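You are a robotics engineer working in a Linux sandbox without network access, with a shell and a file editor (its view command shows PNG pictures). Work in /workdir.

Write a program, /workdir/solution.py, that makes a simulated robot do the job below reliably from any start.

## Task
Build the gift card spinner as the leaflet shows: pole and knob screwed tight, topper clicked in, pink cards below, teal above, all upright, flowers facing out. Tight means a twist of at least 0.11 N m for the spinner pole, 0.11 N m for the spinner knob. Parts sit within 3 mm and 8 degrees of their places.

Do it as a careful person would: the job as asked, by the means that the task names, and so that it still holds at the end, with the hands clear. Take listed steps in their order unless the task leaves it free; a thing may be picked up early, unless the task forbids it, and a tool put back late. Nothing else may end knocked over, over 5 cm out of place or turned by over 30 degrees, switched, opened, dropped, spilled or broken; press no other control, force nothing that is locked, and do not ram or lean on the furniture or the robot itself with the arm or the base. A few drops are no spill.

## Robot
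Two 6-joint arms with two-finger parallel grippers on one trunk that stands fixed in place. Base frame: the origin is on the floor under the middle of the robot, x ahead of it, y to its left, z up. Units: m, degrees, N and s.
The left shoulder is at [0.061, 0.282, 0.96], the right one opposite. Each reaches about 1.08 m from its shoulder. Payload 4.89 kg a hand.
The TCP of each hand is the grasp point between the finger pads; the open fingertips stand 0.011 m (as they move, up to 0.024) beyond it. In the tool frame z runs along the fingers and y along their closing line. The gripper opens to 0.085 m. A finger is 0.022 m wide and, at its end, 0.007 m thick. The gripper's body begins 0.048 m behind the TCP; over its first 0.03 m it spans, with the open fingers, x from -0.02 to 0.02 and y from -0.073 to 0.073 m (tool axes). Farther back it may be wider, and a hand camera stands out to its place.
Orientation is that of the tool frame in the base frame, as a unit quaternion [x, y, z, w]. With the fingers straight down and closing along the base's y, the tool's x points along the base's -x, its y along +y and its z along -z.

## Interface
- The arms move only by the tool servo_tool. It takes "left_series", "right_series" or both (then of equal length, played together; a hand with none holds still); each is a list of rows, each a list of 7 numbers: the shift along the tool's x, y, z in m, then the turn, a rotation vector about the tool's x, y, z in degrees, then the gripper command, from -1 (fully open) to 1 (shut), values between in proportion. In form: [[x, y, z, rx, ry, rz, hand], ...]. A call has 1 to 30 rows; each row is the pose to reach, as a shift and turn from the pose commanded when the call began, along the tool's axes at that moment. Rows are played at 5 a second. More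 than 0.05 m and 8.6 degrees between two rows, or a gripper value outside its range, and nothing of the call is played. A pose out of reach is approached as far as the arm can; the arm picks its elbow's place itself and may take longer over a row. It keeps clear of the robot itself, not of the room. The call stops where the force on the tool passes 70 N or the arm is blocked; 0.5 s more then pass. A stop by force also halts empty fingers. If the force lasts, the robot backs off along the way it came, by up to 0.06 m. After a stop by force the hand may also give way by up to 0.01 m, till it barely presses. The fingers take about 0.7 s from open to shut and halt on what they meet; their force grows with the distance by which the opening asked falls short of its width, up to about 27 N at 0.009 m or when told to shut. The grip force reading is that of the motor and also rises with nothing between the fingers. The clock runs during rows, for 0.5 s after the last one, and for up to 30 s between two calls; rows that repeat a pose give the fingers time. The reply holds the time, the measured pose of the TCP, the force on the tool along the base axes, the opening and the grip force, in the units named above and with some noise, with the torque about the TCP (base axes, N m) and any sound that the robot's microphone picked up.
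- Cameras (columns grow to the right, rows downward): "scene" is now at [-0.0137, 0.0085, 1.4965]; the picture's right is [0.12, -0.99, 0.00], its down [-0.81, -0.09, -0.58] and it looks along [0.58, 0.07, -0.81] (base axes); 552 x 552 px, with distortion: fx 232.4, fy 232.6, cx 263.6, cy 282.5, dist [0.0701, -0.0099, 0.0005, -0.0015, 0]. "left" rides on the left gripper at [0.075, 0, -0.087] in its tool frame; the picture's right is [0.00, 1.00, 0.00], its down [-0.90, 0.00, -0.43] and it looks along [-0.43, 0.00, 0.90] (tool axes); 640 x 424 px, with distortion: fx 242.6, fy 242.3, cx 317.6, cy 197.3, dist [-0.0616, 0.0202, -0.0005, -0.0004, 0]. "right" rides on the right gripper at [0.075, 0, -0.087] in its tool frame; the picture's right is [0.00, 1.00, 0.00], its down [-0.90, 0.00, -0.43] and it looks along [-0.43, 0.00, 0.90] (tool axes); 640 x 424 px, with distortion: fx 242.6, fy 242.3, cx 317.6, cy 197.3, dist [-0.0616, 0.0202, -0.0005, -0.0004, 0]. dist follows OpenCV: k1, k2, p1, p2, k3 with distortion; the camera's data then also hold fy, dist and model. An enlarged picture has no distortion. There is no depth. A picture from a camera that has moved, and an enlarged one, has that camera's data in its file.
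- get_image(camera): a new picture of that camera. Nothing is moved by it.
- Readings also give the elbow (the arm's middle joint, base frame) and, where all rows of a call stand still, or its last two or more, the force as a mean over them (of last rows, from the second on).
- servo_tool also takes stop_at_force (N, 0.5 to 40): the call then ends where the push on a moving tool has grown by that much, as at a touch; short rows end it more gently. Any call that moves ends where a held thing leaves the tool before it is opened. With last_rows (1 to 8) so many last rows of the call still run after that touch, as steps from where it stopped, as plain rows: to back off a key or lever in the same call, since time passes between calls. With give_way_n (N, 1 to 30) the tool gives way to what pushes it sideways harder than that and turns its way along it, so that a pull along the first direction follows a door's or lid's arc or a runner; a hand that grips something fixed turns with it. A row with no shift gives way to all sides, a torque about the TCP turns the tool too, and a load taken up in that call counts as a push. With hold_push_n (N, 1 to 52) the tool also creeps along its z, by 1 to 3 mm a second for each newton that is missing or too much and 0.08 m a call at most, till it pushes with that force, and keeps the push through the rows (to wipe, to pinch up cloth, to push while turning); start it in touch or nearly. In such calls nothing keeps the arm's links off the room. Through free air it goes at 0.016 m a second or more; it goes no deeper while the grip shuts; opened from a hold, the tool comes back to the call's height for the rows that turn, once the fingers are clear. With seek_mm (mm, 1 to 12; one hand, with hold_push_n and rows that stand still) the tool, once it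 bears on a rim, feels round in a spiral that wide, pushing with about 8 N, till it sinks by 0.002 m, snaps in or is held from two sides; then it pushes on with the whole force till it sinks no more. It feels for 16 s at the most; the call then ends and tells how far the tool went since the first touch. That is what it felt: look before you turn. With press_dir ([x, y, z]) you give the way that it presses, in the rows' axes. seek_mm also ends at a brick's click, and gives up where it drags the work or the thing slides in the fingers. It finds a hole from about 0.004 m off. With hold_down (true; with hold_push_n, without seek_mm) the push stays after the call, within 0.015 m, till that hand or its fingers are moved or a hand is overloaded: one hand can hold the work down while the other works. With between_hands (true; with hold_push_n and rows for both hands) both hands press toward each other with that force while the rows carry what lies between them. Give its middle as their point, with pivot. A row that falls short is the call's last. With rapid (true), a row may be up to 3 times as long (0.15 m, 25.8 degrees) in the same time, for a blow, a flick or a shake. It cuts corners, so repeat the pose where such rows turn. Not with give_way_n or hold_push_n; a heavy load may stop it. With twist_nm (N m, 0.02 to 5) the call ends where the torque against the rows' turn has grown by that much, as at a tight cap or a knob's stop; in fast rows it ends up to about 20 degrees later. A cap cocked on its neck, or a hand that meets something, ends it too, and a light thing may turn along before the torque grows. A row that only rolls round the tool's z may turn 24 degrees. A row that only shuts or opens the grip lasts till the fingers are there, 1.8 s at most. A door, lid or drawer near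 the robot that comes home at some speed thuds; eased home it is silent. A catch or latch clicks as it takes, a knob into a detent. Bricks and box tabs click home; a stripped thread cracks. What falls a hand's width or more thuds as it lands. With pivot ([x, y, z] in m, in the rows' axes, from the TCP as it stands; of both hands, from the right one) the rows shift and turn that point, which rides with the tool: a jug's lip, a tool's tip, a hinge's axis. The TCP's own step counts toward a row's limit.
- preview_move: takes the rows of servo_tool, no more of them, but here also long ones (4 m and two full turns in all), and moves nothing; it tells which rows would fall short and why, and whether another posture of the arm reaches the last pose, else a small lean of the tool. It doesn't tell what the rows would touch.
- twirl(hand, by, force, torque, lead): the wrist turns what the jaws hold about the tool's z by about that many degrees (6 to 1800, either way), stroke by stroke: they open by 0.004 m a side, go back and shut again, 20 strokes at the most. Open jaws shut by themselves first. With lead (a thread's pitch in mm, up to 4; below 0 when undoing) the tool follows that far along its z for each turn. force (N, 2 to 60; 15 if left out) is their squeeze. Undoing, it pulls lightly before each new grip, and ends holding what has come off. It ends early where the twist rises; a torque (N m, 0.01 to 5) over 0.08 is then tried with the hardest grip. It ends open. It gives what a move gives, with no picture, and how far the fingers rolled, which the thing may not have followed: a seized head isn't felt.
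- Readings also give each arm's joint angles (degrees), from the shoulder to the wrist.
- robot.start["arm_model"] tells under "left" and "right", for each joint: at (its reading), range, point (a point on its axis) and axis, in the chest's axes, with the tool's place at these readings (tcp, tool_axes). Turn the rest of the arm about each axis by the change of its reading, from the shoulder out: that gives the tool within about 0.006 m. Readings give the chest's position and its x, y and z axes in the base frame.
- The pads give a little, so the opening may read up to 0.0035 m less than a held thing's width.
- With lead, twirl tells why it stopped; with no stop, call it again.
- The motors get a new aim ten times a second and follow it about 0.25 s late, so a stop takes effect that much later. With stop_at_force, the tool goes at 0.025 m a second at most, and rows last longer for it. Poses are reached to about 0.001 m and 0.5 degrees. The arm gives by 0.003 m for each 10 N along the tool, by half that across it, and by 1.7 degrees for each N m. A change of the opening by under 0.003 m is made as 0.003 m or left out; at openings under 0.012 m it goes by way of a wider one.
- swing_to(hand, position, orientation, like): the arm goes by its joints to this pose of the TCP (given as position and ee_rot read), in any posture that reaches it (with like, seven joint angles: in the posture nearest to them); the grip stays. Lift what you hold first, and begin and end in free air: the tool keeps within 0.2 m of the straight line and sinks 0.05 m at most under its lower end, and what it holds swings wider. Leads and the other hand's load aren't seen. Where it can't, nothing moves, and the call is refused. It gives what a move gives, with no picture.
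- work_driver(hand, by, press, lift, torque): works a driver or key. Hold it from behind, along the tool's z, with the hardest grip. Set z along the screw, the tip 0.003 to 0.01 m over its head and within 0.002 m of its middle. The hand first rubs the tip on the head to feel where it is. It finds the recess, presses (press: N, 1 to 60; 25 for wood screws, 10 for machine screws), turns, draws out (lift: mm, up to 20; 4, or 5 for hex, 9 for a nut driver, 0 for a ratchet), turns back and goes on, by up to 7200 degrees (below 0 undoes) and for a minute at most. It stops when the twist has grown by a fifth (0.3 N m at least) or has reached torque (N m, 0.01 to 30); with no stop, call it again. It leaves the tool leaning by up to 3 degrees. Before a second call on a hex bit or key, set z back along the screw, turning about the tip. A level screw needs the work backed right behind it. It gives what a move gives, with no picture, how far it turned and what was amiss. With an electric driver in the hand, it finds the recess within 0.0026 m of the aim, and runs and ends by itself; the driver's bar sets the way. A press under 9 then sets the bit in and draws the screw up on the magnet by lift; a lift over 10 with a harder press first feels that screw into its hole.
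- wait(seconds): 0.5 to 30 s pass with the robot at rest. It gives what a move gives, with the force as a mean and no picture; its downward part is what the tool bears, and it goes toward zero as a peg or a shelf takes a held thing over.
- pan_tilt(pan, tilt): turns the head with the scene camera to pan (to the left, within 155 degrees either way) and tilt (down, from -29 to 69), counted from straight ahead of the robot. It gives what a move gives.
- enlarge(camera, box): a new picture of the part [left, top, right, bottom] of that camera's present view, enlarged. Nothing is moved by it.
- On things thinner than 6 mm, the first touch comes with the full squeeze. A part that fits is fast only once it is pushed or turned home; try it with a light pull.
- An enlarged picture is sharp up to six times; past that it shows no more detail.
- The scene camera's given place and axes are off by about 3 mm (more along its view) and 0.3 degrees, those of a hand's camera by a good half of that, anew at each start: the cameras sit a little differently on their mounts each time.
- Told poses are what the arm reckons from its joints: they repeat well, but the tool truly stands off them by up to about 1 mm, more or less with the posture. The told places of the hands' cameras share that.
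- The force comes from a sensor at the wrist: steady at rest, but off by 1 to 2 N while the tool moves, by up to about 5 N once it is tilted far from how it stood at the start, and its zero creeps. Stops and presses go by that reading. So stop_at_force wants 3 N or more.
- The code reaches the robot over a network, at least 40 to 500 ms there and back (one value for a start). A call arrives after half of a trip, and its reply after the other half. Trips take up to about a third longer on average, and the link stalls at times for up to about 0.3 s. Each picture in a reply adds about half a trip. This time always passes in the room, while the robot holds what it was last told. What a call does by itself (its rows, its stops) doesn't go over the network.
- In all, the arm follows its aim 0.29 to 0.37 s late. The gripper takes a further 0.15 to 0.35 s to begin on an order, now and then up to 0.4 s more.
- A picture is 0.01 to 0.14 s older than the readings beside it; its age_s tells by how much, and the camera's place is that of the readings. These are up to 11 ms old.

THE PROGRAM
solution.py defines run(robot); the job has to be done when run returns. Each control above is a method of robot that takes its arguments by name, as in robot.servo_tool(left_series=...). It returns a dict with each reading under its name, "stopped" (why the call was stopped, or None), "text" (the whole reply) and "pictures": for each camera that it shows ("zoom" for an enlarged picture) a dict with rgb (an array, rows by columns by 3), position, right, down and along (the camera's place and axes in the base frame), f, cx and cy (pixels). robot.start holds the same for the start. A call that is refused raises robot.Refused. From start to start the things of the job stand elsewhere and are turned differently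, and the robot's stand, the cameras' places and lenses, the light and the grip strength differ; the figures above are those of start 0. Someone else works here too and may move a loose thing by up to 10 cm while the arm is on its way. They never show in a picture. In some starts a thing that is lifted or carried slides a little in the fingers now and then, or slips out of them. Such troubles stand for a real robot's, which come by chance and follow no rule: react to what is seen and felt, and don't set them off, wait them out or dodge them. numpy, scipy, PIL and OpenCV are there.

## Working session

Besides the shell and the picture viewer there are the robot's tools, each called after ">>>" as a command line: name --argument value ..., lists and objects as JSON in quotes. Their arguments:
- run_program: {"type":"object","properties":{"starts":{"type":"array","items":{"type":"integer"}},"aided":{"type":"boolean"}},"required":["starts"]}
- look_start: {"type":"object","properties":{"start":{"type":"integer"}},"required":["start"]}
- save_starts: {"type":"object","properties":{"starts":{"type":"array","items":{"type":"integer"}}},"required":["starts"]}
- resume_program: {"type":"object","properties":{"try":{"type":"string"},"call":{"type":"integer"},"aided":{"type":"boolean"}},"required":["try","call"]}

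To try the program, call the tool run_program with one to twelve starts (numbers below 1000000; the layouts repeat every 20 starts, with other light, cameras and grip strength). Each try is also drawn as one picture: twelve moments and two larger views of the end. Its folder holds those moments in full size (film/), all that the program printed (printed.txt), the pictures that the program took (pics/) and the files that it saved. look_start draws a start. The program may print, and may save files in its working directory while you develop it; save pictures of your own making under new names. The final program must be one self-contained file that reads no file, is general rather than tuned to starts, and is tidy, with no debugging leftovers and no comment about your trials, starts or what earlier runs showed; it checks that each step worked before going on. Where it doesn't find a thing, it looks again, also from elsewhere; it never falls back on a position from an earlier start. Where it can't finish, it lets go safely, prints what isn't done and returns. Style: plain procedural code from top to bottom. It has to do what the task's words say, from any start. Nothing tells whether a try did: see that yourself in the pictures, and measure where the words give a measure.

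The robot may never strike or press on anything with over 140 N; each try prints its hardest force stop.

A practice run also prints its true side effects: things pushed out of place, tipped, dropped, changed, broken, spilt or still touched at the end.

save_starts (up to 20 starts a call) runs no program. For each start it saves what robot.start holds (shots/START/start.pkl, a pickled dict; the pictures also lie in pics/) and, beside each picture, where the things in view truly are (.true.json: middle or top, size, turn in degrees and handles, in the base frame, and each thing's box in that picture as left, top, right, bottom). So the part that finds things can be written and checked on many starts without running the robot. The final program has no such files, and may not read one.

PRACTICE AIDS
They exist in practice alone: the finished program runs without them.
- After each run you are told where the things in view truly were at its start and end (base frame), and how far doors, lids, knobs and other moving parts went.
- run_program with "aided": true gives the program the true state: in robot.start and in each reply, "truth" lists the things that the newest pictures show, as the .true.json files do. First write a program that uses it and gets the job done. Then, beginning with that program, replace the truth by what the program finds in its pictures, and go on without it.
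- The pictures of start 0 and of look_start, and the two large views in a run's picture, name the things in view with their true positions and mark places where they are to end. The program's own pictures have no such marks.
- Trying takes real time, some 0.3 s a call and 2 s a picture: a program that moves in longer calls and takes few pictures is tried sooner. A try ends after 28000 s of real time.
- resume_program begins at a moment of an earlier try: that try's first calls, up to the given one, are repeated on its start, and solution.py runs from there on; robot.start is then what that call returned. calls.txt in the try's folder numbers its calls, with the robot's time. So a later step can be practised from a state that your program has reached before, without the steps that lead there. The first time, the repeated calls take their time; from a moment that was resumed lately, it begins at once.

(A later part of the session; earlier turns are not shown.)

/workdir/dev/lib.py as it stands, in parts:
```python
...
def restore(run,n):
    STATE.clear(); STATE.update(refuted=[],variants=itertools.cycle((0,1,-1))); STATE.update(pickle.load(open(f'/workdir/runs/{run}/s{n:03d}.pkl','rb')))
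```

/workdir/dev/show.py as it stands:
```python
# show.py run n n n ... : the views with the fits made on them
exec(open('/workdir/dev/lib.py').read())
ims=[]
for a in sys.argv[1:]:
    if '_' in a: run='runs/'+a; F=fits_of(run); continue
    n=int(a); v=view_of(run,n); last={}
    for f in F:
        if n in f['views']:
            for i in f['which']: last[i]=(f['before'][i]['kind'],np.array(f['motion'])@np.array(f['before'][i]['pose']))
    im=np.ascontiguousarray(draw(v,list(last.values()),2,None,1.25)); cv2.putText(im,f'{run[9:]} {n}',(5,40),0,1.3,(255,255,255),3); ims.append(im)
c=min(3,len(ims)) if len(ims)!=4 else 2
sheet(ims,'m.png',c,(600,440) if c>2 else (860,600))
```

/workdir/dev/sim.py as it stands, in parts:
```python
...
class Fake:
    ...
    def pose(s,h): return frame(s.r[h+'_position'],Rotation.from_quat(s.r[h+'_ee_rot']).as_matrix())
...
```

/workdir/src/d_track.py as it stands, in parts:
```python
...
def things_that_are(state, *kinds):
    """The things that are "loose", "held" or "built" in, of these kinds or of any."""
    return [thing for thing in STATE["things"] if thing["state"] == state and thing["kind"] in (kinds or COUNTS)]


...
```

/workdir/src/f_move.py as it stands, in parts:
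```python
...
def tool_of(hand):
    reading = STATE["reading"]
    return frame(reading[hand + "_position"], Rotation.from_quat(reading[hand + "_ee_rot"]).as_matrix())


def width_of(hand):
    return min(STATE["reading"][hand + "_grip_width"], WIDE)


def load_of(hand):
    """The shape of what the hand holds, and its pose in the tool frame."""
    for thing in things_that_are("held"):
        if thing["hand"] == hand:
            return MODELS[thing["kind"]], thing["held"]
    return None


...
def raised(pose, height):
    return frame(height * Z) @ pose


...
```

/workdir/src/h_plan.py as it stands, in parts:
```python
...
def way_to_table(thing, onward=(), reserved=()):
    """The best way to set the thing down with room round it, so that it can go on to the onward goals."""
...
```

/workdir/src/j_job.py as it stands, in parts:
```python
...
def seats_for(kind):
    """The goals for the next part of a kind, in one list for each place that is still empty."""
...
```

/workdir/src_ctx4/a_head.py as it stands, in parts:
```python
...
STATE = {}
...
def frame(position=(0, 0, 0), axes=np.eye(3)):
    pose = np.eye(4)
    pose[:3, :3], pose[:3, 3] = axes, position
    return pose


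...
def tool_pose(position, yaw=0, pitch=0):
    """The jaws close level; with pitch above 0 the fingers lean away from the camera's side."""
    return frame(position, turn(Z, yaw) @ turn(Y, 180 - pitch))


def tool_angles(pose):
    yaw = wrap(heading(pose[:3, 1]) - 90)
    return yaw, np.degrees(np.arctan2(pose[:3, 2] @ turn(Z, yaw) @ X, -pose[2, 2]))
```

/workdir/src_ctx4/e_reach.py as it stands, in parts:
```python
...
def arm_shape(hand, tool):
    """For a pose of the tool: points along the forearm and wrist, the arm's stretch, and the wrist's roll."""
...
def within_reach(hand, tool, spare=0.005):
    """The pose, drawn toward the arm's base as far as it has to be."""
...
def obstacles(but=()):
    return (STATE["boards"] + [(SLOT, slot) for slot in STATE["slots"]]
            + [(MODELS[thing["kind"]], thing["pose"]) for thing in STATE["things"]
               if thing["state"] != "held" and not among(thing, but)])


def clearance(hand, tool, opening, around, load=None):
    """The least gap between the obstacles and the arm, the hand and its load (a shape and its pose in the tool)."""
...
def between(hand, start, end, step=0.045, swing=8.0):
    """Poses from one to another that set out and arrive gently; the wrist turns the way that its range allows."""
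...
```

View /workdir/m.png

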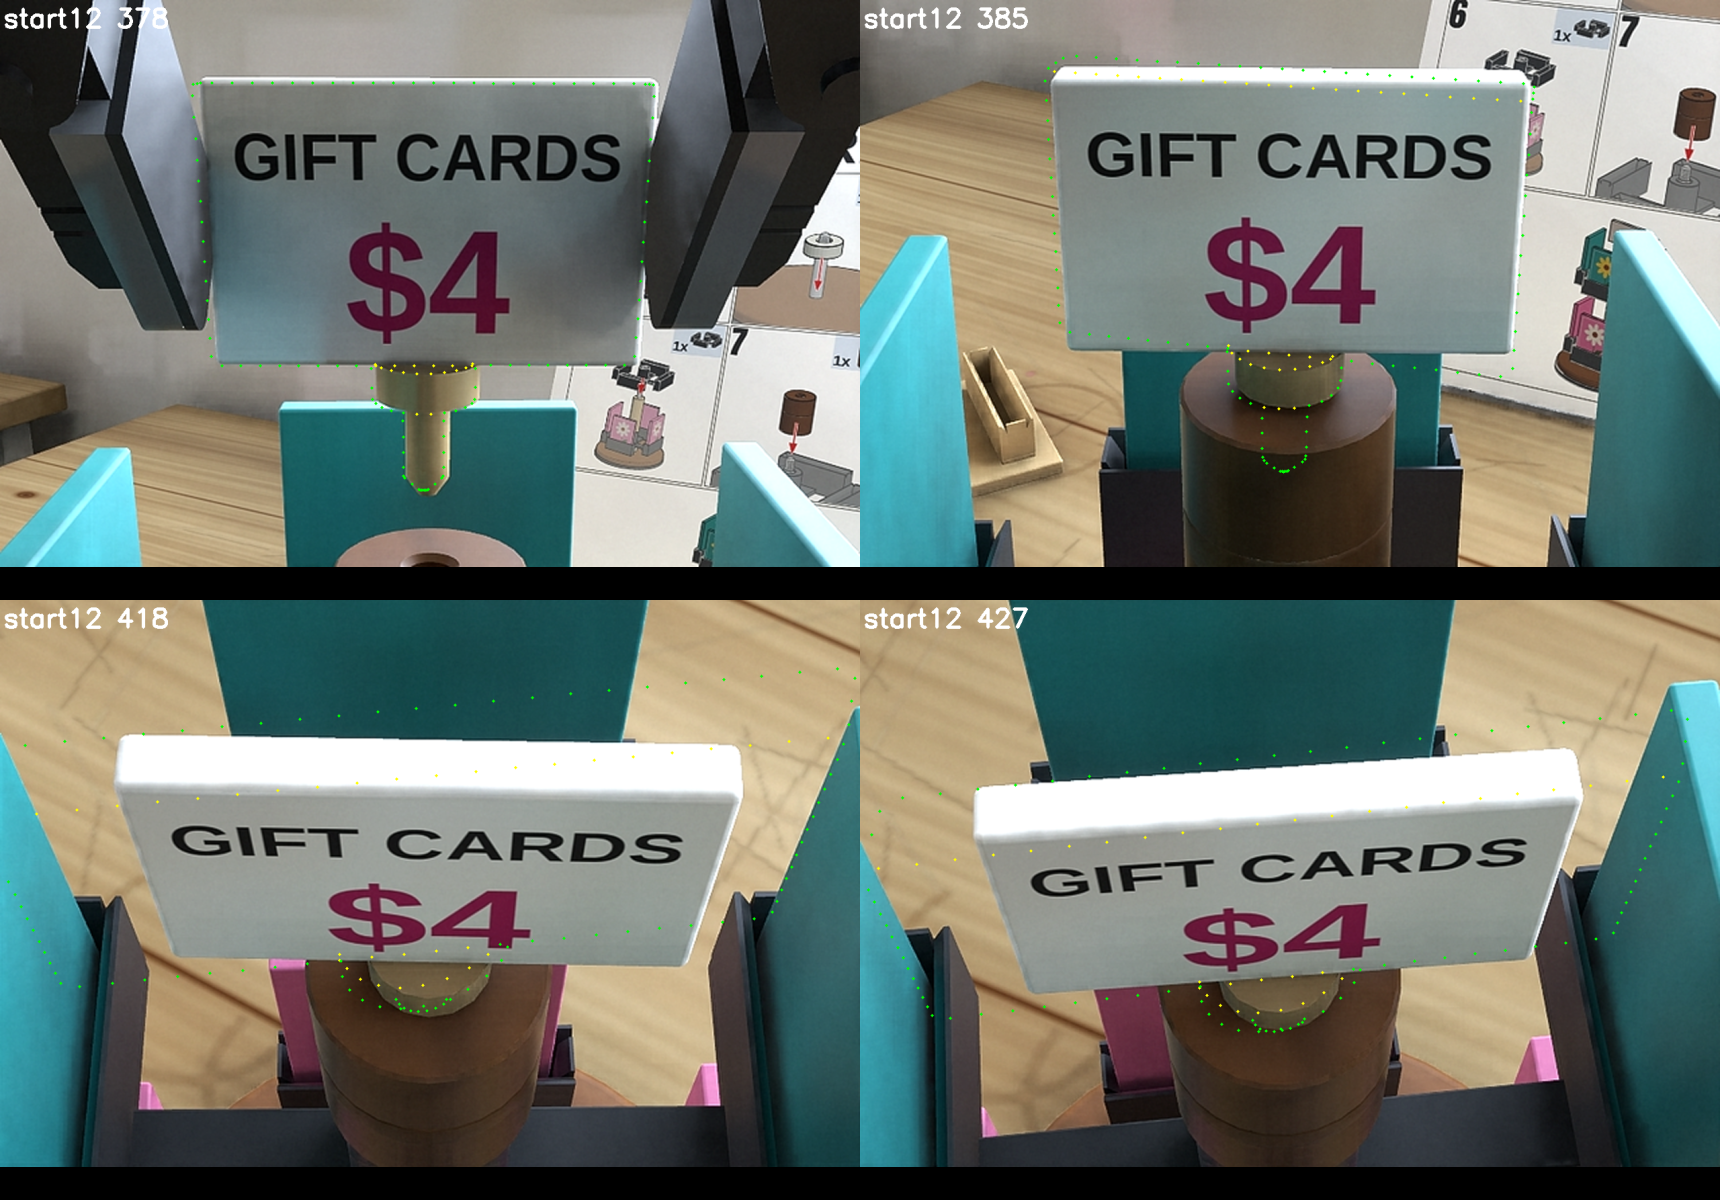

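```bash
cd /workdir && export OMP_NUM_THREADS=1 OPENBLAS_NUM_THREADS=1 && grep -n "CARRY\|TROUBLE\|way round\|search pink\|in place" runs/015_start4/log.txt | cut -c1-220
```

```text
5:[36 73s]   search pink [14, 16, 18, 21, 23, 27, 29, 31, 34, 36] [([0.699, 0.229, 0.786], 0.65, '0'), ([0.894, -0.441, 0.786], 0.61, '1'), ([0.848, -0.443, 0.786], 0.61, '1'), ([0.785, 0.258, 0.786], 0.46, '1'), ([1.058
12:[36 73s] CARRY foot loose right (0.7836 -0.0846 0.8004 y30.0 p0.0) -> table (0.7020 -0.0570 0.8004 y30.0 p0.0) cost 1.6
22:[52 126s] CARRY ring loose right (0.9003 -0.0531 0.7668 y60.0 p10.0) -> table (0.7910 -0.3343 0.7668 y-60.0 p10.0) cost 7.9
31:[67 160s] CARRY ring loose right (0.7920 -0.3360 0.7670 y-0.0 p0.0) -> SPINNER (0.7020 -0.0570 0.7830 y30.0 p0.0) cost 4.8
50:[86 195s] CARRY carousel loose left (0.7049 0.0954 0.7789 y2.6 p0.0) -> SPINNER (0.7021 -0.0562 0.8069 y-60.0 p0.0) cost 2.2
67:[107 244s] CARRY pole loose right (0.8392 -0.2022 0.8259 y0.0 p0.0) -> SPINNER (0.7012 -0.0569 0.8889 y30.0 p0.0) cost 1.6
92:[138 430s] CARRY pink loose right (0.8469 -0.4432 0.8214 y2.6 p10.0) -> SPINNER (0.7266 -0.1022 0.8454 y119.4 p10.0) cost 2.6
94:[141 440s]   way round False [np.float64(0.5)]
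115:[159 471s] CARRY pink loose left (0.6977 0.2284 0.8214 y18.1 p10.0) -> SPINNER (0.7470 -0.0301 0.8454 y-151.1 p10.0) cost 3.7
117:[165 490s]   way round False [np.float64(0.51)]
133:[180 520s] CARRY pink loose right (0.8927 -0.4409 0.8214 y2.2 p10.0) -> SPINNER (0.6725 -0.0104 0.8454 y-60.4 p10.0) cost 3.3
135:[186 541s]   way round False [np.float64(0.51)]
156:[204 574s] CARRY pink loose left (0.7841 0.2578 0.8214 y18.2 p10.0) -> SPINNER (0.6548 -0.0830 0.8454 y29.5 p10.0) cost 3.4
158:[210 592s]   way round False [np.float64(0.52)]
164:[216 607s] TROUBLE next_step the left hand was stopped: stopped in row 17 (left hand): the held thing left the tool; the commanded pose is now the measured one
174:[244 662s]   search pink [222, 224, 226, 229, 231, 235, 237, 239, 242, 244] [([0.68, 0.066, 0.743], 0.67, '1'), ([1.041, 0.118, 0.786], 0.19, '262'), ([0.655, 0.059, 0.786], 0.19, '50'), ([0.67, 0.065, 0.778], 0.18, 
175:[244 662s]   in place pink [('(0.6550 -0.0828 0.7748 x-150.5 t0.0/0)', 0.21)]
176:[244 662s] CARRY pink loose left (0.7103 0.0804 0.7625 y24.7 p-50.0) -> table (0.6804 0.2228 0.8198 y18.1 p40.0) cost 10.7
178:[249 683s]   way round False [np.float64(0.0)]
187:[262 709s] CARRY pink loose left (0.7002 0.2292 0.8214 y18.1 p-10.0) -> SPINNER (0.6538 -0.0835 0.8454 y-150.5 p-10.0) cost 3.6
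189:[265 714s]   way round False [np.float64(0.0)]
196:[273 732s] TROUBLE next_step the left hand was stopped: stopped in row 5 (left hand): the held thing left the tool; the commanded pose is now the measured one
206:[301 789s]   search pink [279, 281, 283, 286, 288, 292, 294, 296, 299, 301] [([0.677, 0.087, 0.778], 0.69, '2'), ([1.058, 0.094, 0.778], 0.14, '290'), ([0.732, -0.116, 0.743], 0.07, '69'), ([0.675, 0.104, 0.743], 0.0
207:[301 789s]   in place pink [('(0.6552 -0.0823 0.7698 x-150.5 t0.0/0)', 0.22)]
208:[301 789s] CARRY pink loose right (0.6764 0.0878 0.8134 y-59.2 p10.0) -> SPINNER (0.6541 -0.0830 0.8454 y29.5 p10.0) cost 3.1
210:[305 805s]   way round True [np.float64(0.0)]
212:[305 805s] CARRY pink loose left (0.6788 0.0863 0.8134 y-59.4 p-10.0) -> SPINNER (0.6541 -0.0830 0.8454 y-150.5 p-10.0) cost 3.2
214:[311 824s]   way round False [np.float64(0.0)]
230:[326 854s] CARRY carousel loose right (0.6845 -0.2616 0.7789 y16.0 p0.0) -> SPINNER (0.6992 -0.0562 0.9219 y30.3 p0.0) cost 2.1
249:[347 905s] CARRY knob loose left (0.9427 0.2292 0.7667 y17.2 p10.0) -> table (0.7052 -0.2305 0.7667 y-15.0 p10.0) cost 32.6
251:[353 933s]   way round True [0.003 0.111]
253:[353 933s] CARRY knob loose left (0.9339 0.2306 0.7656 y1.9 p0.0) -> table (0.7238 0.1080 0.7656 y-30.0 p-0.0) cost 25.9
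255:[356 946s]   way round False [0.104 0.004]
264:[368 971s] CARRY knob loose right (0.7173 0.1117 0.7667 y-30.0 p40.0) -> table (0.7180 0.1113 0.7715 y150.0 p-50.0) cost 10.0
266:[374 994s]   way round False [0.144 0.004]
271:[380 1006s] TROUBLE next_step the right hand finds no free way
272:[382 1011s] CARRY knob held right (0.7141 0.1124 0.7667 y-29.0 p40.1) -> table (0.7180 0.1113 0.7723 y150.2 p-49.9) cost 6.6
273:[382 1011s] TROUBLE next_step the right hand finds no free way
274:[384 1018s] CARRY knob held right (0.7141 0.1124 0.7667 y-29.0 p40.1) -> table (0.7180 0.1113 0.7723 y150.2 p-49.9) cost 6.6
275:[384 1018s] TROUBLE next_step the right hand finds no free way
276:[386 1026s] CARRY knob held right (0.7141 0.1124 0.7667 y-29.0 p40.1) -> table (0.7180 0.1113 0.7723 y150.2 p-49.9) cost 6.6
277:[386 1026s] TROUBLE next_step the right hand finds no free way
278:[388 1032s] CARRY knob held right (0.7141 0.1124 0.7667 y-29.0 p40.1) -> table (0.7180 0.1113 0.7723 y150.2 p-49.9) cost 6.6
279:[388 1032s] TROUBLE next_step the right hand finds no free way
280:[390 1039s] CARRY knob held right (0.7141 0.1124 0.7667 y-29.0 p40.1) -> table (0.7180 0.1113 0.7723 y150.2 p-49.9) cost 6.6
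281:[390 1039s] TROUBLE next_step the right hand finds no free way
324:    if _LOG['troubles'] > MOST_TROUBLES: raise RuntimeError('dev: too many troubles')
```

```bash
cd /workdir && export OMP_NUM_THREADS=1 OPENBLAS_NUM_THREADS=1 && sed -n 156,232p runs/015_start4/log.txt | grep -v "built\|search\|fit loose \(teal\|block\|knob\|topper\|carou\)" | cut -c1-190; python3 dev/show.py 015_start4 210 249 265 305 311 319
```

```text
[204 574s] CARRY pink loose left (0.7841 0.2578 0.8214 y18.2 p10.0) -> SPINNER (0.6548 -0.0830 0.8454 y29.5 p10.0) cost 3.4
[210 592s]   fit loose pink v210 (0.7860 0.2581 0.7480 x-161.8 t0.0/0) d [0.6 -0.1 0.0] 0.0deg mark 0.66 true[0.1 -0.1 0.0] t0
[210 592s]   way round False [np.float64(0.52)]
[212 598s]   play {'stop_at_force': 5} off [-0.0 -0.5 0.6] F [0.7, -1.3, -0.9] M [0.21, 0.06, 0.07]
[213 598s]   fit loose pink v213 (0.7857 0.2577 0.7480 x-162.6 t0.0/0) d [-0.3 -0.4 0.0] 0.8deg mark 0.59 true[0.4 0.3 0.0] t0
[214 600s]   grip 0.0560 44.6 F [0.6, -1.5, 0.3]
[216 607s]    reply servo_tool ['heard: thud', 'stopped in row 17 (left hand): the held thing left the tool'] 
[216 607s]   FOLLOW 29 (0.7849 0.2573 0.8682 y17.9 p10.1) (0.6551 -0.0830 0.8805 y29.5 p10.1) at (0.6924 0.0108 1.0311 y26.5 p10.1) time_s: 607.1 | left_position: [0.6924, 0.0108, 1.0311] | 
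[216 607s] TROUBLE next_step the left hand was stopped: stopped in row 17 (left hand): the held thing left the tool; the commanded pose is now the measured one
[244 662s]   in place pink [('(0.6550 -0.0828 0.7748 x-150.5 t0.0/0)', 0.21)]
[244 662s] CARRY pink loose left (0.7103 0.0804 0.7625 y24.7 p-50.0) -> table (0.6804 0.2228 0.8198 y18.1 p40.0) cost 10.7
[249 683s]   fit loose pink v249 (0.6451 0.0510 0.7430 x24.5 t90.0/25) d [-0.0 0.6 0.0] 0.2deg mark 0.68 true[0.3 0.3 0.1] t90
[249 683s]   way round False [np.float64(0.0)]
[251 687s]   play {'stop_at_force': 5} off [-0.1 0.6 0.5] F [1.1, 0.9, 0.2] M [-0.1, 0.09, 0.09]
[252 687s]   fit loose pink v252 (0.6449 0.0509 0.7430 x24.5 t90.0/24) d [-0.2 -0.0 0.0] 0.0deg mark 0.65 true[0.5 0.3 0.1] t90
[253 689s]   play {'stop_at_force': 5} off [0.4 -0.3 0.5] F [1.3, 1.1, -0.1] M [-0.14, 0.13, 0.11]
[254 690s]   grip 0.0560 44.5 F [1.3, 1.1, 0.1]
[258 700s]   fit held pink v258 (0.6988 0.2282 0.7784 x6.7 t1.4/102) d [-0.4 -0.4 -0.1] 11.7deg mark 0.48 true[4.3 0.8 0.6] t173
[258 700s]   fit held pink v258 (0.7080 0.2320 0.7789 x18.0 t8.3/-165) d [-7.9 0.6 5.9] 14.1deg mark 0.76 true[0.1 -0.5 0.4] t173
[260 705s]    reply servo_tool ['stopped in row 13 (left hand): TOUCH'] 
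[260 705s]   play {'stop_at_force': 4} off [0.4 0.0 3.1] F [0.9, -0.6, -1.2] M [0.19, -0.08, 0.08]
[262 709s] CARRY pink loose left (0.7002 0.2292 0.8214 y18.1 p-10.0) -> SPINNER (0.6538 -0.0835 0.8454 y-150.5 p-10.0) cost 3.6
[265 714s]   fit loose pink v265 (0.6986 0.2280 0.7480 x18.3 t0.0/0) d [-0.4 -0.8 0.0] 0.2deg mark 0.78 true[0.4 0.0 0.0] t180
[265 714s]   way round False [np.float64(0.0)]
[267 719s]   play {'stop_at_force': 5} off [0.5 -0.5 -0.3] F [0.4, -1.0, -0.5] M [0.14, 0.05, -0.01]
[268 719s]   fit loose pink v268 (0.6984 0.2282 0.7480 x18.3 t0.0/0) d [-0.2 0.2 0.0] 0.0deg mark 0.65 true[0.5 -0.2 0.0] t180
[269 721s]   play {'stop_at_force': 5} off [-0.3 0.6 -0.2] F [0.1, -0.4, -1.2] M [0.06, 0.04, 0.03]
[270 723s]   grip 0.0560 44.7 F [0.1, -0.8, -0.4]
[273 732s]    reply servo_tool ['heard: thud', 'stopped in row 5 (left hand): the held thing left the tool'] 
[273 732s]   FOLLOW 46 (0.6988 0.2291 0.8679 y18.5 p-9.9) (0.6539 -0.0835 0.8794 y-150.5 p-9.8) at (0.6749 0.0581 1.0288 y-74.4 p-10.4) time_s: 732.1 | left_position: [0.6749, 0.0581, 1.0288
[273 732s] TROUBLE next_step the left hand was stopped: stopped in row 5 (left hand): the held thing left the tool; the commanded pose is now the measured one
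[301 789s]   in place pink [('(0.6552 -0.0823 0.7698 x-150.5 t0.0/0)', 0.22)]
[301 789s] CARRY pink loose right (0.6764 0.0878 0.8134 y-59.2 p10.0) -> SPINNER (0.6541 -0.0830 0.8454 y29.5 p10.0) cost 3.1
[305 805s]   fit loose pink v305 (0.6782 0.0874 0.7400 x120.6 t0.0/0) d [1.1 0.7 0.0] 0.2deg mark 0.42 true[-0.1 0.5 0.0] t180
[305 805s]   way round True [np.float64(0.0)]
[305 805s]   fit loose pink v305 (0.6782 0.0874 0.7400 x-59.4 t0.0/0) d [0.0 0.0 0.0] 0.0deg mark 0.67 true[-0.2 0.7 0.0] t180
[305 805s] CARRY pink loose left (0.6788 0.0863 0.8134 y-59.4 p-10.0) -> SPINNER (0.6541 -0.0830 0.8454 y-150.5 p-10.0) cost 3.2
[311 824s]   fit loose pink v311 (0.6776 0.0873 0.7400 x-59.3 t0.0/0) d [-0.6 -0.1 0.0] 0.1deg mark 0.81 true[0.4 0.8 0.0] t180
[311 824s]   way round False [np.float64(0.0)]
[313 830s]   play {'stop_at_force': 5} off [-0.2 -0.4 -0.3] F [-0.4, -0.7, -0.5] M [0.12, -0.07, 0.02]
[314 830s]   fit loose pink v314 (0.6771 0.0875 0.7400 x-59.2 t0.0/0) d [-0.5 0.2 0.0] 0.1deg mark 0.74 true[0.9 0.6 0.0] t180
[315 832s]   grip 0.0560 44.6 F [0.4, -0.6, -0.1]
[319 844s]   fit held pink v319 (0.6549 -0.0826 0.8062 x-150.7 t0.8/111) d [-0.1 -0.0 -0.0] 0.6deg mark 0.64 true[1.4 0.2 -0.2] t180
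[319 844s]   fit held pink v319 (0.6545 -0.0828 0.8048 x-150.6 t0.8/95) d [-0.7 0.0 1.2] 0.2deg mark 0.74 true[1.6 0.3 1.2] t180
[322 851s]   play {'stop_at_force': 4} off [0.4 -0.2 0.6] F [1.1, -0.7, 1.6] M [0.21, 0.0, 0.1]
[326 854s]   fit loose pink v326 (0.6529 -0.0835 0.7720 x-149.7 t1.8/30) d [-1.6 -1.3 0.0] 1.8deg mark 0.72 true[1.1 1.0 -0.0] t180
[326 854s]   fit loose pink v326 (0.6529 -0.0835 0.7719 x-149.7 t1.8/30) d [0.0 0.0 -0.1] 0.0deg mark 0.72 true[1.1 1.0 0.1] t180
[326 854s]   fit loose pink v326 (0.6529 -0.0835 0.7719 x-149.7 t1.8/30) d [0.0 0.0 -0.0] 0.0deg mark 0.73! true[1.1 1.0 0.1] t180
[326 854s] CARRY carousel loose right (0.6845 -0.2616 0.7789 y16.0 p0.0) -> SPINNER (0.6992 -0.0562 0.9219 y30.3 p0.0) cost 2.1
[334 882s]   play {'stop_at_force': 5} off [-0.5 -0.3 0.8] F [-0.2, 0.0, 0.1] M [-0.01, -0.07, 0.01]
```

View /workdir/m.png

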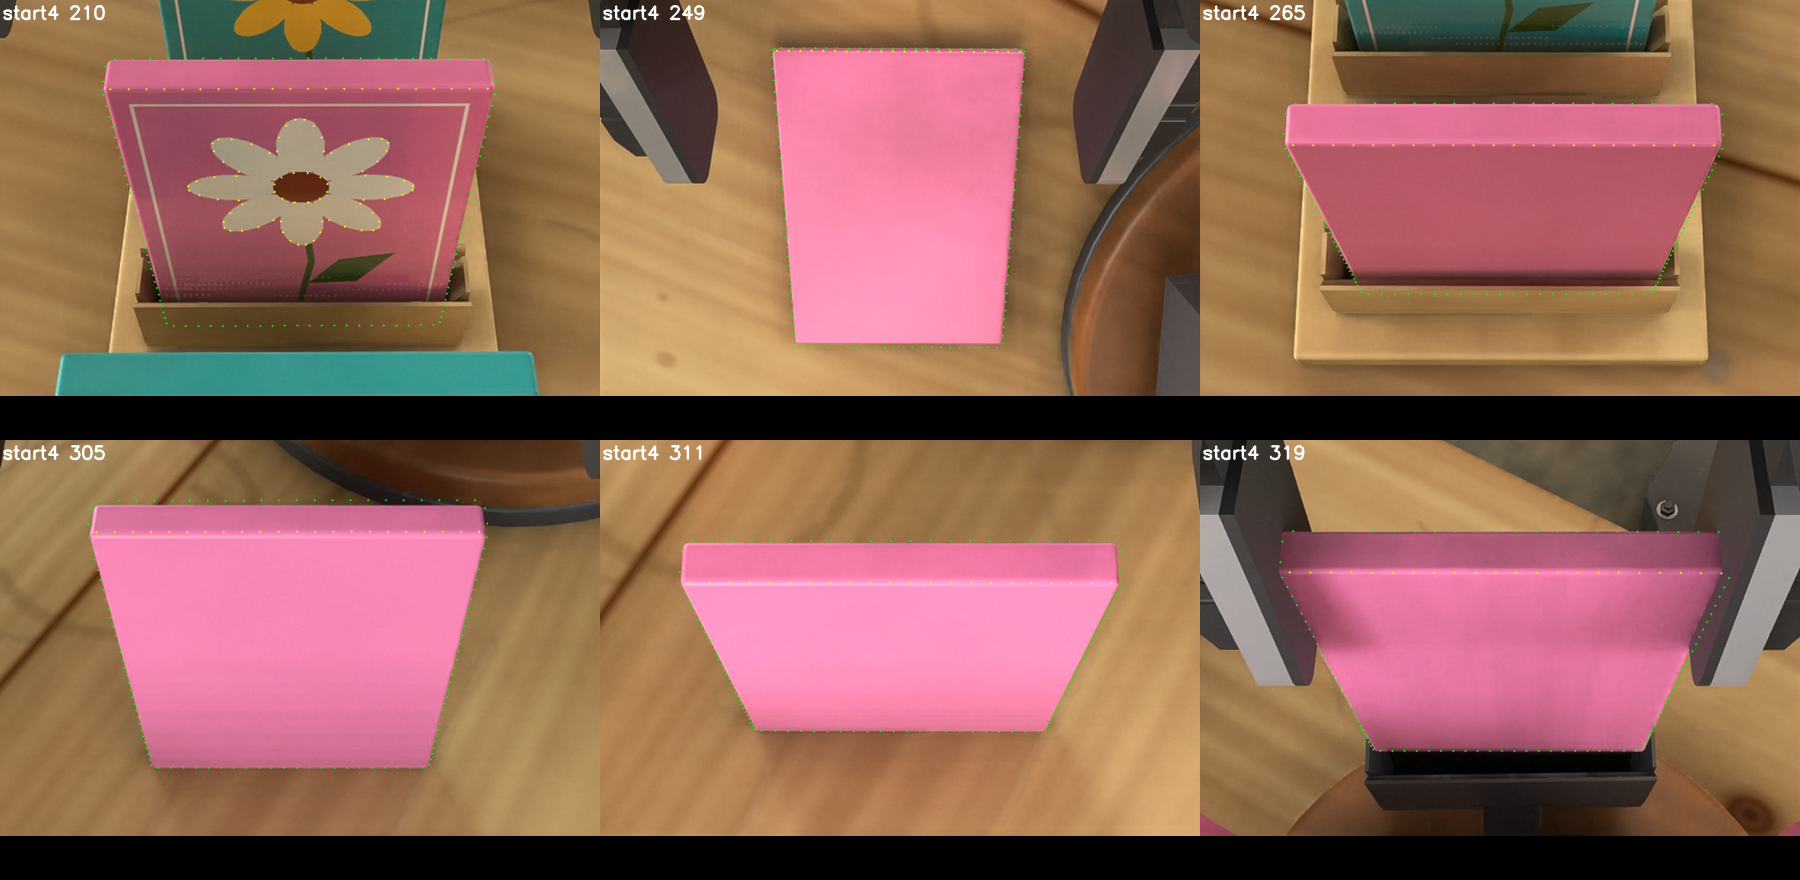

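```bash
cd /workdir && cat src/e_reach.py src/f_move.py src/h_plan.py
```

```text
# ---------------------------------------------------------------- reach and clearance

MOST_STRETCH, MOST_ROLL, ROOM = 0.811, 171, 0.02


def arm_base(hand):
    return np.array([0.06, 0.42 * HANDS[hand], 0.96])


def arm_shape(hand, tool):
    """For a pose of the tool: points along the forearm and wrist, the arm's stretch, and the wrist's roll."""
    side, wrist = HANDS[hand], tool[:3, 3] - 0.242 * tool[:3, 2]
    swing = np.degrees(np.arcsin(0.131 / max(apart(wrist, arm_base(hand)), 0.14)))
    across = turn(Z, heading(wrist - arm_base(hand)) + side * swing) @ Y
    link = np.cross(tool[:3, 2], across)
    link /= np.linalg.norm(link)
    shoulder, knuckle = arm_base(hand) - 0.131 * side * across, wrist - 0.1 * link
    stretch = np.linalg.norm(knuckle - shoulder)
    chord, share = (knuckle - shoulder) / stretch, (0.425 ** 2 - 0.392 ** 2 + stretch ** 2) / (2 * stretch)
    elbow = shoulder + share * chord + np.sqrt(max(0.425 ** 2 - share ** 2, 0)) * np.cross(chord, across)
    offset = 0.124 * side * across
    points = np.vstack([np.linspace(elbow, knuckle, 9) + offset, knuckle + offset / 2, knuckle, wrist])
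    return points, stretch, np.degrees(np.arctan2(link @ tool[:3, 1], -link @ tool[:3, 0]))


def reaches(hand, tool, spare=0.0):
    _, stretch, roll = arm_shape(hand, tool)
    return 0.2 < stretch < MOST_STRETCH - spare and abs(roll) < MOST_ROLL - 600 * spare


def within_reach(hand, tool, spare=0.005):
    """The pose, drawn toward the arm's base as far as it has to be."""
    tool = tool.copy()
    for _ in range(60):
        if arm_shape(hand, tool)[1] > MOST_STRETCH - spare:
            tool[:3, 3] -= turn(Z, heading(tool[:3, 3] - arm_base(hand))) @ (0.005 * X)
    return tool


def obstacles(but=()):
    return (STATE["boards"] + [(SLOT, slot) for slot in STATE["slots"]]
            + [(MODELS[thing["kind"]], thing["pose"]) for thing in STATE["things"]
               if thing["state"] != "held" and not among(thing, but)])


def clearance(hand, tool, opening, around, load=None):
    """The least gap between the obstacles and the arm, the hand and its load (a shape and its pose in the tool)."""
    arm = arm_shape(hand, tool)[0]
    bodies = [(hand_model(round(opening * 1000)), tool)] + ([(load[0], tool @ load[1])] if load else [])
    gaps = [arm[:, 2].min() - 0.058 - TABLE]
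    for shape, pose in around:
        gaps += [gap(*body, shape, pose) for body in bodies]
        if np.linalg.norm(arm - apply(pose, shape["middle"]), axis=1).min() < shape["radius"] + 0.09:
            gaps.append(distances(shape, pose, arm).min() - 0.052)
    return min(gaps)


def height_over_table(shape, pose):
    return apply(pose, shape["probes"])[:, 2].min() - TABLE


def between(hand, start, end, step=0.045, swing=8.0):
    """Poses from one to another that set out and arrive gently; the wrist turns the way that its range allows."""
    yaws = [tool_angles(pose)[0] for pose in (start, end)]
    roll = arm_shape(hand, start)[2] - arm_shape(hand, end)[2]
    yaw = roll + wrap(yaws[1] - yaws[0] - roll)
    rest = Rotation.from_matrix(start[:3, :3].T @ turn(Z, -yaw) @ end[:3, :3]).as_rotvec()
    way = end[:3, 3] - start[:3, 3]
    rows = max(np.linalg.norm(way) / step, (abs(yaw) + np.degrees(np.linalg.norm(rest))) / swing)
    count = int(1.3 * rows) + 1
    shares = np.arange(1, count + 1) / count
    shares -= 0.29 * np.sin(2 * np.pi * shares) / (2 * np.pi)
    return [frame(start[:3, 3] + share * way, turn(Z, share * yaw) @ start[:3, :3] @ cv2.Rodrigues(share * rest)[0])
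            for share in shares]


def route(hand, start, goal, opening, load):
    """Poses that lead to the goal: straight if there is room, else up, across as low as there is room, and down.
    On the way across the fingers point straight down if they have to."""
    around, shape = obstacles(), hand_model(round(opening * 1000))

    def free(stops, margin, floor=0.04):
        return all(arm_shape(hand, pose)[1] < MOST_STRETCH + 0.003
                   and clearance(hand, pose, opening, around, load) > margin
                   and min(height_over_table(shape, pose), height_over_table(load[0], pose @ load[1]) if load else 1)
                   > floor for leg in itertools.pairwise(stops) for pose in between(hand, *leg, 0.02, 10))

    if free([start, goal], ROOM):
        return between(hand, start, goal)
    margins = [min(most, 0.6 * clearance(hand, pose, opening, around, load) - 0.002)
               for pose, most in ((start, 0.001), (goal, ROOM))]
    for height in np.arange(max(start[2, 3], goal[2, 3]), 1.25, 0.015):
        up, down = (within_reach(hand, frame([*pose[:2, 3], height], pose[:3, :3]), 0.002) for pose in (start, goal))
        upright = [within_reach(hand, tool_pose(pose[:3, 3], tool_angles(pose)[0]), 0.002) for pose in (up, down)]
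        for across in ([up, down], [up, *upright, down]):
            if free(across, ROOM) and free([start, up], margins[0], -1) and free([down, goal], margins[1], -1):
                return (between(hand, start, up, 0.03) + [up]
                        + [pose for leg in itertools.pairwise(across) for pose in between(hand, *leg)]
                        + [down] + between(hand, down, goal, 0.025))
    raise Trouble(f"the {hand} hand finds no free way")


# ---------------------------------------------------------------- moving and looking

def call(control, **arguments):
    reply = getattr(STATE["robot"], control)(**arguments)
    if "left_position" in reply:
        STATE["reading"] = reply
    return reply


def tool_of(hand):
    reading = STATE["reading"]
    return frame(reading[hand + "_position"], Rotation.from_quat(reading[hand + "_ee_rot"]).as_matrix())


def width_of(hand):
    return min(STATE["reading"][hand + "_grip_width"], WIDE)


def load_of(hand):
    """The shape of what the hand holds, and its pose in the tool frame."""
    for thing in things_that_are("held"):
        if thing["hand"] == hand:
            return MODELS[thing["kind"]], thing["held"]
    return None


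def play(hand, poses, **options):
    """Moves the tool through the poses. Gives the reason if the robot stopped on the way."""
    start, command = tool_of(hand), 1 - 2 * STATE[hand]["opening"] / WIDE
    while poses:
        count = 30 if len(poses) <= 23 else 20
        steps = [inverse(start) @ pose for pose in poses[:count]]
        rows = [[*step[:3, 3], *Rotation.from_matrix(step[:3, :3]).as_rotvec(degrees=True), command] for step in steps]
        stopped = call("servo_tool", **{hand + "_series": np.array(rows).tolist()}, **options)["stopped"]
        if stopped:
            return stopped
        start, poses = poses[:count][-1], poses[count:]
    return None


def follow(hand, poses):
    """Moves through the poses and comes to rest at the last. After a push the arm is under tension, and the first
    move falls short by as much; so what is left is made up once."""
    goal = poses[-1]
    for _ in range(2):
        stopped = play(hand, poses + [goal] * 2)
        if stopped:
            raise Trouble(f"the {hand} hand was stopped: {stopped}")
        if np.linalg.norm(tool_of(hand)[:3, 3] - goal[:3, 3]) < 0.012:
            return
        poses = between(hand, tool_of(hand), goal, 0.01)
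    raise Trouble(f"the {hand} hand fell short of its goal")


def glide(hand, goal, step=0.03):
    follow(hand, between(hand, tool_of(hand), goal, step))


def creep(hand, goal, force=5):
    """Moves slowly toward the goal. Gives the reason if the tool met something on the way."""
    start = tool_of(hand)
    rows = int(np.linalg.norm(goal[:3, 3] - start[:3, 3]) / 0.003) + 1
    return play(hand, [frame(place, goal[:3, :3]) for place in np.linspace(start[:3, 3], goal[:3, 3], rows + 1)[1:]]
                + [goal], stop_at_force=force)


def travel(hand, goal):
    other = "left" if hand == "right" else "right"
    if apart(tool_of(other)[:3, 3], parking(other)[:3, 3]) > 0.02 and not np.allclose(goal, parking(hand)):
        travel(other, parking(other))
    follow(hand, route(hand, tool_of(hand), goal, width_of(hand), load_of(hand)))


def parking(hand):
    return tool_pose([0.42, 0.5 * HANDS[hand], 1.08])


def set_opening(hand, opening):
    STATE[hand]["opening"] = min(opening, WIDE)
    play(hand, [tool_of(hand)])


def raised(pose, height):
    return frame(height * Z) @ pose


def camera_axes(picture):
    return Rotation.from_matrix(np.transpose([picture["right"], picture["down"], picture["along"]])).as_matrix()


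def look(hand, points=None):
    """An enlarged picture that takes in the points, or all that is seen before the fingers."""
    state, box, load = STATE[hand], [106, 0, 534, 284], load_of(hand)
    solids = hand_model(round(width_of(hand) * 1000))["solids"][:-2]
    if points is None:
        solids = solids + ([planes @ inverse(load[1]) for planes in load[0]["solids"]] if load else [])
    else:
        pixels = project({**state["lens"], "into": inverse(tool_of(hand) @ state["mount"])}, points)
        middle = np.clip((pixels.min(0) + pixels.max(0)) / 2, [54, 36], [586, 388])
        half = np.maximum(0.55 * np.ptp(pixels, axis=0) + 12, [54, 36])
        box = [int(value) for value in np.clip([*middle - half, *middle + half], 0, [640, 424] * 2)]
    picture = call("enlarge", camera=hand, box=box)["pictures"]["zoom"]
    tool = frame(tool_of(hand)[:3, 3], camera_axes(picture) @ state["mount"][:3, :3].T)
    view = make_view(picture, tool, state["mount"], solids, state["table colour"])
    state["table colour"] = view["table_colour"]
    return view


def look_at(hand, *things):
    for thing in things_that_are("held"):
        thing["pose"] = tool_of(thing["hand"]) @ thing["held"]
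    return look(hand, np.vstack([apply(thing["pose"], MODELS[thing["kind"]]["probes"]) for thing in things]))


# ---------------------------------------------------------------- planning how to carry a thing

# For each kind of thing: the height on its z at which the pads take it, and its width there.
GRIPS = {"foot": (0.048, 0.01), "carousel": (0.027, 0.024), "pink": (0.066, 0.056), "teal": (0.066, 0.056),
         "topper": (0.042, 0.0555), "ring": (0.0155, 0.03), "pole": (0.074, 0.025), "knob": (0.024, 0.028)}
# For each part: how far it slides from its first touch to its seat, how much of that is screwed or pressed,
# and by how much the fingers may lean while they put it in.
FITTINGS = {"ring": (0.059, 0, 0), "carousel": (0.047, 0, 0), "pole": (0.012, 0.005, 0), "knob": (0.012, 0.007, 0),
            "pink": (0.022, 0, 50), "teal": (0.022, 0, 50), "topper": (0.014, 0.004, 65)}
SLACK = 0.016


def fingertips(kind, tool):
    """The height of the lowest corner of the fingertips, when they hold the thing."""
    return apply(tool, [(x, 0, finger_tip(GRIPS[kind][1])) for x in (-0.011, 0.011)])[:, 2].min()


def grip_pose(kind, pose, yaw, pitch):
    height, width = GRIPS[kind]
    tool = tool_pose(apply(pose, height * Z), yaw, pitch) @ frame((0.012 - finger_tip(width)) * Z)
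    return raised(tool, max(0, TABLE + 0.0015 - fingertips(kind, tool)))


def rise_over(kind, pose, tool):
    """How far the tool has to rise for the fingertips to be over the thing."""
    return apply(pose, MODELS[kind]["probes"])[:, 2].max() + 0.012 - fingertips(kind, tool)


def strain(hand, tool, rise):
    """A cost for how hard the pose is on the arm; infinite if it, or the pose that much over it, is out of reach."""
    if not (reaches(hand, tool, 0.004) and reaches(hand, raised(tool, rise), 0.004)):
        return np.inf
    _, stretch, roll = arm_shape(hand, tool)
    return (tool_angles(tool)[1] / 30) ** 2 + (roll / 170) ** 4 + (stretch / 0.8) ** 12


def crowding(hand, tool, kind, around):
    room = min(clearance(hand, tool, GRIPS[kind][1] + SLACK, around), 0.03)
    return 0.02 / room if room > 0.002 else np.inf


def grips_for(thing):
    """The grips that can be had on the thing as it is: cost, hand, and the tool's pose in the thing's frame.
    A lying thing may be taken a little askew, for the closing jaws turn it straight."""
    kind, pose = thing["kind"], thing["pose"]
    if thing["state"] == "held":
        return [(0, thing["hand"], inverse(thing["held"]))]
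    step, grips = MODELS[kind]["period"] or (30 if spins(kind, pose) else 180), []
    around, fingers = obstacles([thing]), hand_model(round(1000 * (GRIPS[kind][1] + SLACK)))
    skews = (0, -15, 15) if pose[2, 2] < 0.9 else (0,)
    for yaw, skew, pitch in itertools.product(range(0, 360, step), skews, range(-60, 41, 10)):
        tool = grip_pose(kind, pose, heading(pose[:3, 1]) - 90 + yaw + skew, pitch)
        if gap(fingers, tool, MODELS[kind], pose) > 0.002:
            for hand in HANDS:
                cost = strain(hand, tool, rise_over(kind, pose, tool)) + abs(skew) / 2
                cost += crowding(hand, tool, kind, around) if cost < np.inf else 0
                grips += [(cost, hand, inverse(pose) @ tool)] * int(cost < np.inf)
    return grips


def best_way(thing, grips, goals):
    """The cheapest way to take the thing to one of the goals with one grip; its cost is infinite if there is none.
    A goal is the thing that it is to sit on, or None for the table, and the pose relative to that."""
    kind, ways = thing["kind"], []
    for (cost, hand, grip), (host, seat) in itertools.product(grips, goals):
        tool = (host["pose"] if host else np.eye(4)) @ seat @ grip
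        least, most = (-FITTINGS[kind][2] - 9, FITTINGS[kind][2] + 9) if host else (-65, 45)
        lowest = TABLE - 0.02 * (thing["state"] == "held")
        if abs(tool[2, 1]) < 0.1 and least < tool_angles(tool)[1] < most and fingertips(kind, tool) > lowest:
            rise = FITTINGS[kind][0] + 0.012 if host else 0.03
            ways.append({"cost": cost + strain(hand, tool, rise), "thing": thing, "hand": hand, "grip": grip,
                         "host": host, "seat": seat, "rise": rise, "tool": tool})
    best, around = {"cost": np.inf}, obstacles([thing])
    for way in sorted(ways, key=lambda way: way["cost"]):
        if way["cost"] + 0.6 >= best["cost"]:
            break
        way["cost"] += crowding(way["hand"], way["tool"], kind, around)
        best = cheapest([best, way])
    return best


def cheapest(ways):
    return min(ways, key=lambda way: way["cost"], default={"cost": np.inf})


def footprints(bodies):
    return np.vstack([apply(pose, shape["probes"])[:, :2] for shape, pose in bodies])


def table_cells():
    """Places that are surely on the table, for they lie among the things that stood on it; and by how far."""
    cells = GRID[::3, ::3].reshape(-1, 2)
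    inset = -(cells @ STATE["table"][:, :2].T + STATE["table"][:, 2]).max(1)
    return cells[inset > 0.015], inset[inset > 0.015]


def free_spots(thing, reserved):
    """A few places within easy reach where the thing has room, the best first."""
    (cells, inset), radius = table_cells(), np.linalg.norm(MODELS[thing["kind"]]["probes"][:, :2], axis=1).max()
    room = cKDTree(footprints(obstacles([thing]) + reserved)).query(cells)[0] - radius
    reach = np.min([np.linalg.norm(cells - arm_base(hand)[:2], axis=1) for hand in HANDS], axis=0)
    worth = (np.minimum(room, 0.08) + np.minimum(inset, 0.05) - 0.5 * np.maximum(reach - 0.74, 0)
             - 0.08 * np.linalg.norm(cells - thing["pose"][:2, 3], axis=1))
    worth[(room < max(0.018, 0.045 - radius)) | (reach > 0.84) | (reach < 0.5)] = -np.inf
    spots = []
    while len(spots) < 8 and worth.max() > -np.inf:
        spots.append(cells[worth.argmax()])
        worth[np.linalg.norm(cells - spots[-1], axis=1) < 0.06] = -np.inf
    return spots


def places_to_rest(thing, reserved):
    """For one spot after another: groups of like goals, and the goals that stand there.
    Cards stand only in the empty slots of the holders."""
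    kind, standing = thing["kind"], []
    if kind in CARDS:
        standing = [(None, slot @ frame(axes=turn(Z, yaw))) for slot in STATE["slots"] for yaw in (0, 180)
                    if all(apart(slot[:3, 3], card["pose"][:3, 3]) > 0.03 for card in things_that_are("loose", *CARDS))]
        yield [[goal] for goal in standing], standing
    for spot in free_spots(thing, reserved):
        poses = [resting(kind, stance, spot, yaw) for stance in STANCES[kind] for yaw in range(0, 360, 30)]
        lying = [[(None, pose @ frame(axes=turn(Z, face))) for face in (0, 180)] for pose in poses if pose[2, 2] < 0.9]
        if kind not in CARDS:
            standing = [(None, pose) for pose in poses if pose[2, 2] > 0.9]
        yield [standing] * (kind not in CARDS) + lying, standing


def cost_from(thing, pose, onward, standing):
    """What it would cost to take the thing from this pose to an onward goal, or first to stand it up."""
    now = dict(thing)
    thing.update(pose=pose, state="loose")
    grips = grips_for(thing)
    costs = [best_way(thing, grips, onward)["cost"], 100]
    if pose[2, 2] < 0.9:
        costs.append(best_way(thing, grips, standing)["cost"] + 15)
    thing.update(now)
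    return min(costs)


def way_to_table(thing, onward=(), reserved=()):
    """The best way to set the thing down with room round it, so that it can go on to the onward goals."""
    grips, best = grips_for(thing), {"cost": np.inf}
    for groups, standing in places_to_rest(thing, list(reserved)):
        for way in (best_way(thing, grips, goals) for goals in groups):
            if onward and way["cost"] < best["cost"]:
                way["cost"] += cost_from(thing, way["seat"], onward, standing)
            best = cheapest([best, way])
        if best["cost"] < 15:
            break
    if best["cost"] == np.inf:
        if thing["state"] == "loose":
            refute(thing)
        raise Trouble(f"no hand can take the {thing['kind']} anywhere")
    return best


def place_for_foot(foot):
    """The nearest place at which both arms reach all round the spinner, and the loose parts that are in its way."""
    cells, inset = table_cells()
    cells, inset = np.vstack([foot["pose"][:2, 3], cells]), np.r_[1, inset]
    parts = things_that_are("loose", "carousel", "ring", "pole", "knob", "topper")
    in_way = np.array([np.linalg.norm(cells - middle_of(part["kind"], part["pose"])[:2], axis=1)
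                       < (0.15 if part["kind"] == "carousel" else 0.122) for part in parts])
    reach = np.max([np.linalg.norm(cells - arm_base(hand)[:2], axis=1) for hand in HANDS], axis=0)
    room = cKDTree(footprints(obstacles([foot, *parts]))).query(cells)[0]
    cost = (np.linalg.norm(cells - cells[0], axis=1) + 0.2 * in_way.sum(0) + 20 * np.maximum(reach - 0.8, 0)
            + 100 * np.maximum(0.095 - room, 0) + 8 * np.maximum(0.06 - inset, 0))
    cost[0] -= 0.12
    best = cost.argmin()
    return cells[best], [part for part, flags in zip(parts, in_way) if flags[best]]
```

```bash
cd /workdir && export OMP_NUM_THREADS=1 OPENBLAS_NUM_THREADS=1 && sed -n 262,272p runs/015_start4/log.txt | cut -c1-200; cat > /tmp/t.py <<'E'
exec(open('/workdir/dev/lib.py').read())
restore('015_start4',384)
for t in STATE['things']: print(t['kind'],t['state'],np.round(t['pose'][:3,3],3), '%.1e'%np.abs(t['pose'][:3,:3]@t['pose'][:3,:3].T-np.eye(3)).max())
k=things_that_are('held')[0]; w=way_to_table(k,sum(seats_for('knob'),[]))
h='right'; start=tool_of(h); goal=raised(w['tool'],w['rise']); load=load_of(h); op=width_of(h); around=obstacles()
print(start[:3,3],tool_angles(start),goal[:3,3],tool_angles(goal), arm_shape(h,start)[1:], arm_shape(h,goal)[1:])
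print([clearance(h,p,op,around,load) for p in (start,goal)])
for height in np.arange(start[2,3],1.25,.045):
    up, down = (within_reach(h, frame([*pose[:2, 3], height], pose[:3, :3]), 0.002) for pose in (start, goal))
    upright = [within_reach(h, tool_pose(pose[:3, 3], tool_angles(pose)[0]), 0.002) for pose in (up, down)]
    out=[]
    for leg in [(start,up),(up,down),*itertools.pairwise([up,*upright,down]),(down,goal)]:
        P=between(h,*leg,.02,10); out.append('%.3f/%.3f'%(max(arm_shape(h,p)[1] for p in P),min(clearance(h,p,op,around,load) for p in P)))
    print('%.3f'%height,*out)
E
python3 /tmp/t.py
```

```text
[366 967s]    reply servo_tool ['stopped in row 13 (left hand): TOUCH'] 
[366 967s]   play {'stop_at_force': 4} off [-0.4 0.1 3.6] F [0.9, -0.9, 0.7] M [0.13, 0.07, 0.01]
[368 971s] CARRY knob loose right (0.7173 0.1117 0.7667 y-30.0 p40.0) -> table (0.7180 0.1113 0.7715 y150.0 p-50.0) cost 10.0
[374 994s]   fit loose knob v374 (0.7433 0.0955 0.7540 x150.2 t90.0/150) d [-1.3 -0.5 0.0] 0.2deg mark 0.57 true[0.4 -0.4 0.0] t90
[374 994s]   way round False [0.144 0.004]
[376 1000s]   play {'stop_at_force': 5} off [0.2 0.6 -0.4] F [-1.9, 0.2, 2.3] M [0.05, -0.04, 0.04]
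[377 1000s]   fit loose knob v377 (0.7423 0.0966 0.7540 x151.0 t90.0/151) d [-0.9 1.1 0.0] 0.7deg mark 0.56 true[1.4 -1.4 0.0] t90
[378 1002s]   play {'stop_at_force': 5} off [-1.0 -0.1 0.0] F [-1.8, -0.3, 1.8] M [0.1, -0.07, 0.1]
[379 1003s]   grip 0.0276 44.8 F [-1.8, -0.1, 1.6]
[380 1006s] TROUBLE next_step the right hand finds no free way
[382 1011s] CARRY knob held right (0.7141 0.1124 0.7667 y-29.0 p40.1) -> table (0.7180 0.1113 0.7723 y150.2 p-49.9) cost 6.6
foot built [ 0.7   -0.056  0.74 ] 0.0e+00
carousel built [ 0.7   -0.056  0.768] 3.4e-09
carousel built [ 0.7   -0.056  0.883] 3.1e-08
pink built [ 0.745 -0.03   0.772] 3.4e-09
pink built [ 0.674 -0.011  0.772] 3.4e-09
pink built [ 0.727 -0.1    0.772] 3.4e-09
teal loose [0.742 0.244 0.748] 1.1e-16
teal loose [ 0.802 -0.446  0.748] 1.1e-16
teal loose [ 0.939 -0.437  0.748] 2.2e-16
teal loose [0.829 0.272 0.748] 1.1e-16
topper loose [ 0.946 -0.124  0.748] 1.1e-16
ring built [ 0.7   -0.056  0.756] 0.0e+00
pole built [ 0.7   -0.056  0.803] 7.4e-18
block loose [ 0.878 -0.307  0.74 ] 1.1e-16
knob held [0.742 0.097 0.754] 6.7e-16
pink built [ 0.656 -0.082  0.772] 3.4e-09
[0.7142 0.1116 0.8266] (np.float64(-28.799334300109734), np.float64(40.1410419464189)) [0.718  0.1113 0.8023] (np.float64(150.20783171854623), np.float64(-49.85914381896747)) (np.float64(0.6918945711613087), np.float64(63.19268764807102)) (np.float64(0.6937909080522234), np.float64(-117.1017847705057))
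[np.float64(0.03170547481610077), np.float64(0.021231026071863647)]
0.827 0.692/0.032 0.799/0.010 0.741/0.031 0.743/0.001 0.735/0.018 0.694/0.020
0.872 0.695/0.030 0.806/0.013 0.749/0.030 0.751/0.026 0.743/0.013 0.694/0.014
0.917 0.701/0.025 0.816/0.007 0.759/0.031 0.762/0.030 0.753/0.007 0.696/0.008
0.962 0.709/0.024 0.828/0.011 0.772/0.034 0.775/0.030 0.766/0.011 0.702/0.003
1.007 0.721/0.025 0.843/0.033 0.788/0.034 0.790/0.034 0.781/0.038 0.710/0.004
1.052 0.735/0.026 0.860/0.034 0.805/0.033 0.808/0.072 0.798/0.067 0.722/0.004
1.097 0.751/0.024 0.879/0.047 0.807/0.052 0.807/0.107 0.798/0.098 0.736/0.003
1.142 0.770/0.024 0.899/0.081 0.807/0.086 0.807/0.141 0.800/0.132 0.752/0.004
1.187 0.790/0.025 0.922/0.117 0.807/0.121 0.807/0.174 0.802/0.168 0.770/0.003
1.232 0.809/0.025 0.944/0.154 0.809/0.157 0.808/0.211 0.808/0.205 0.791/0.004
```

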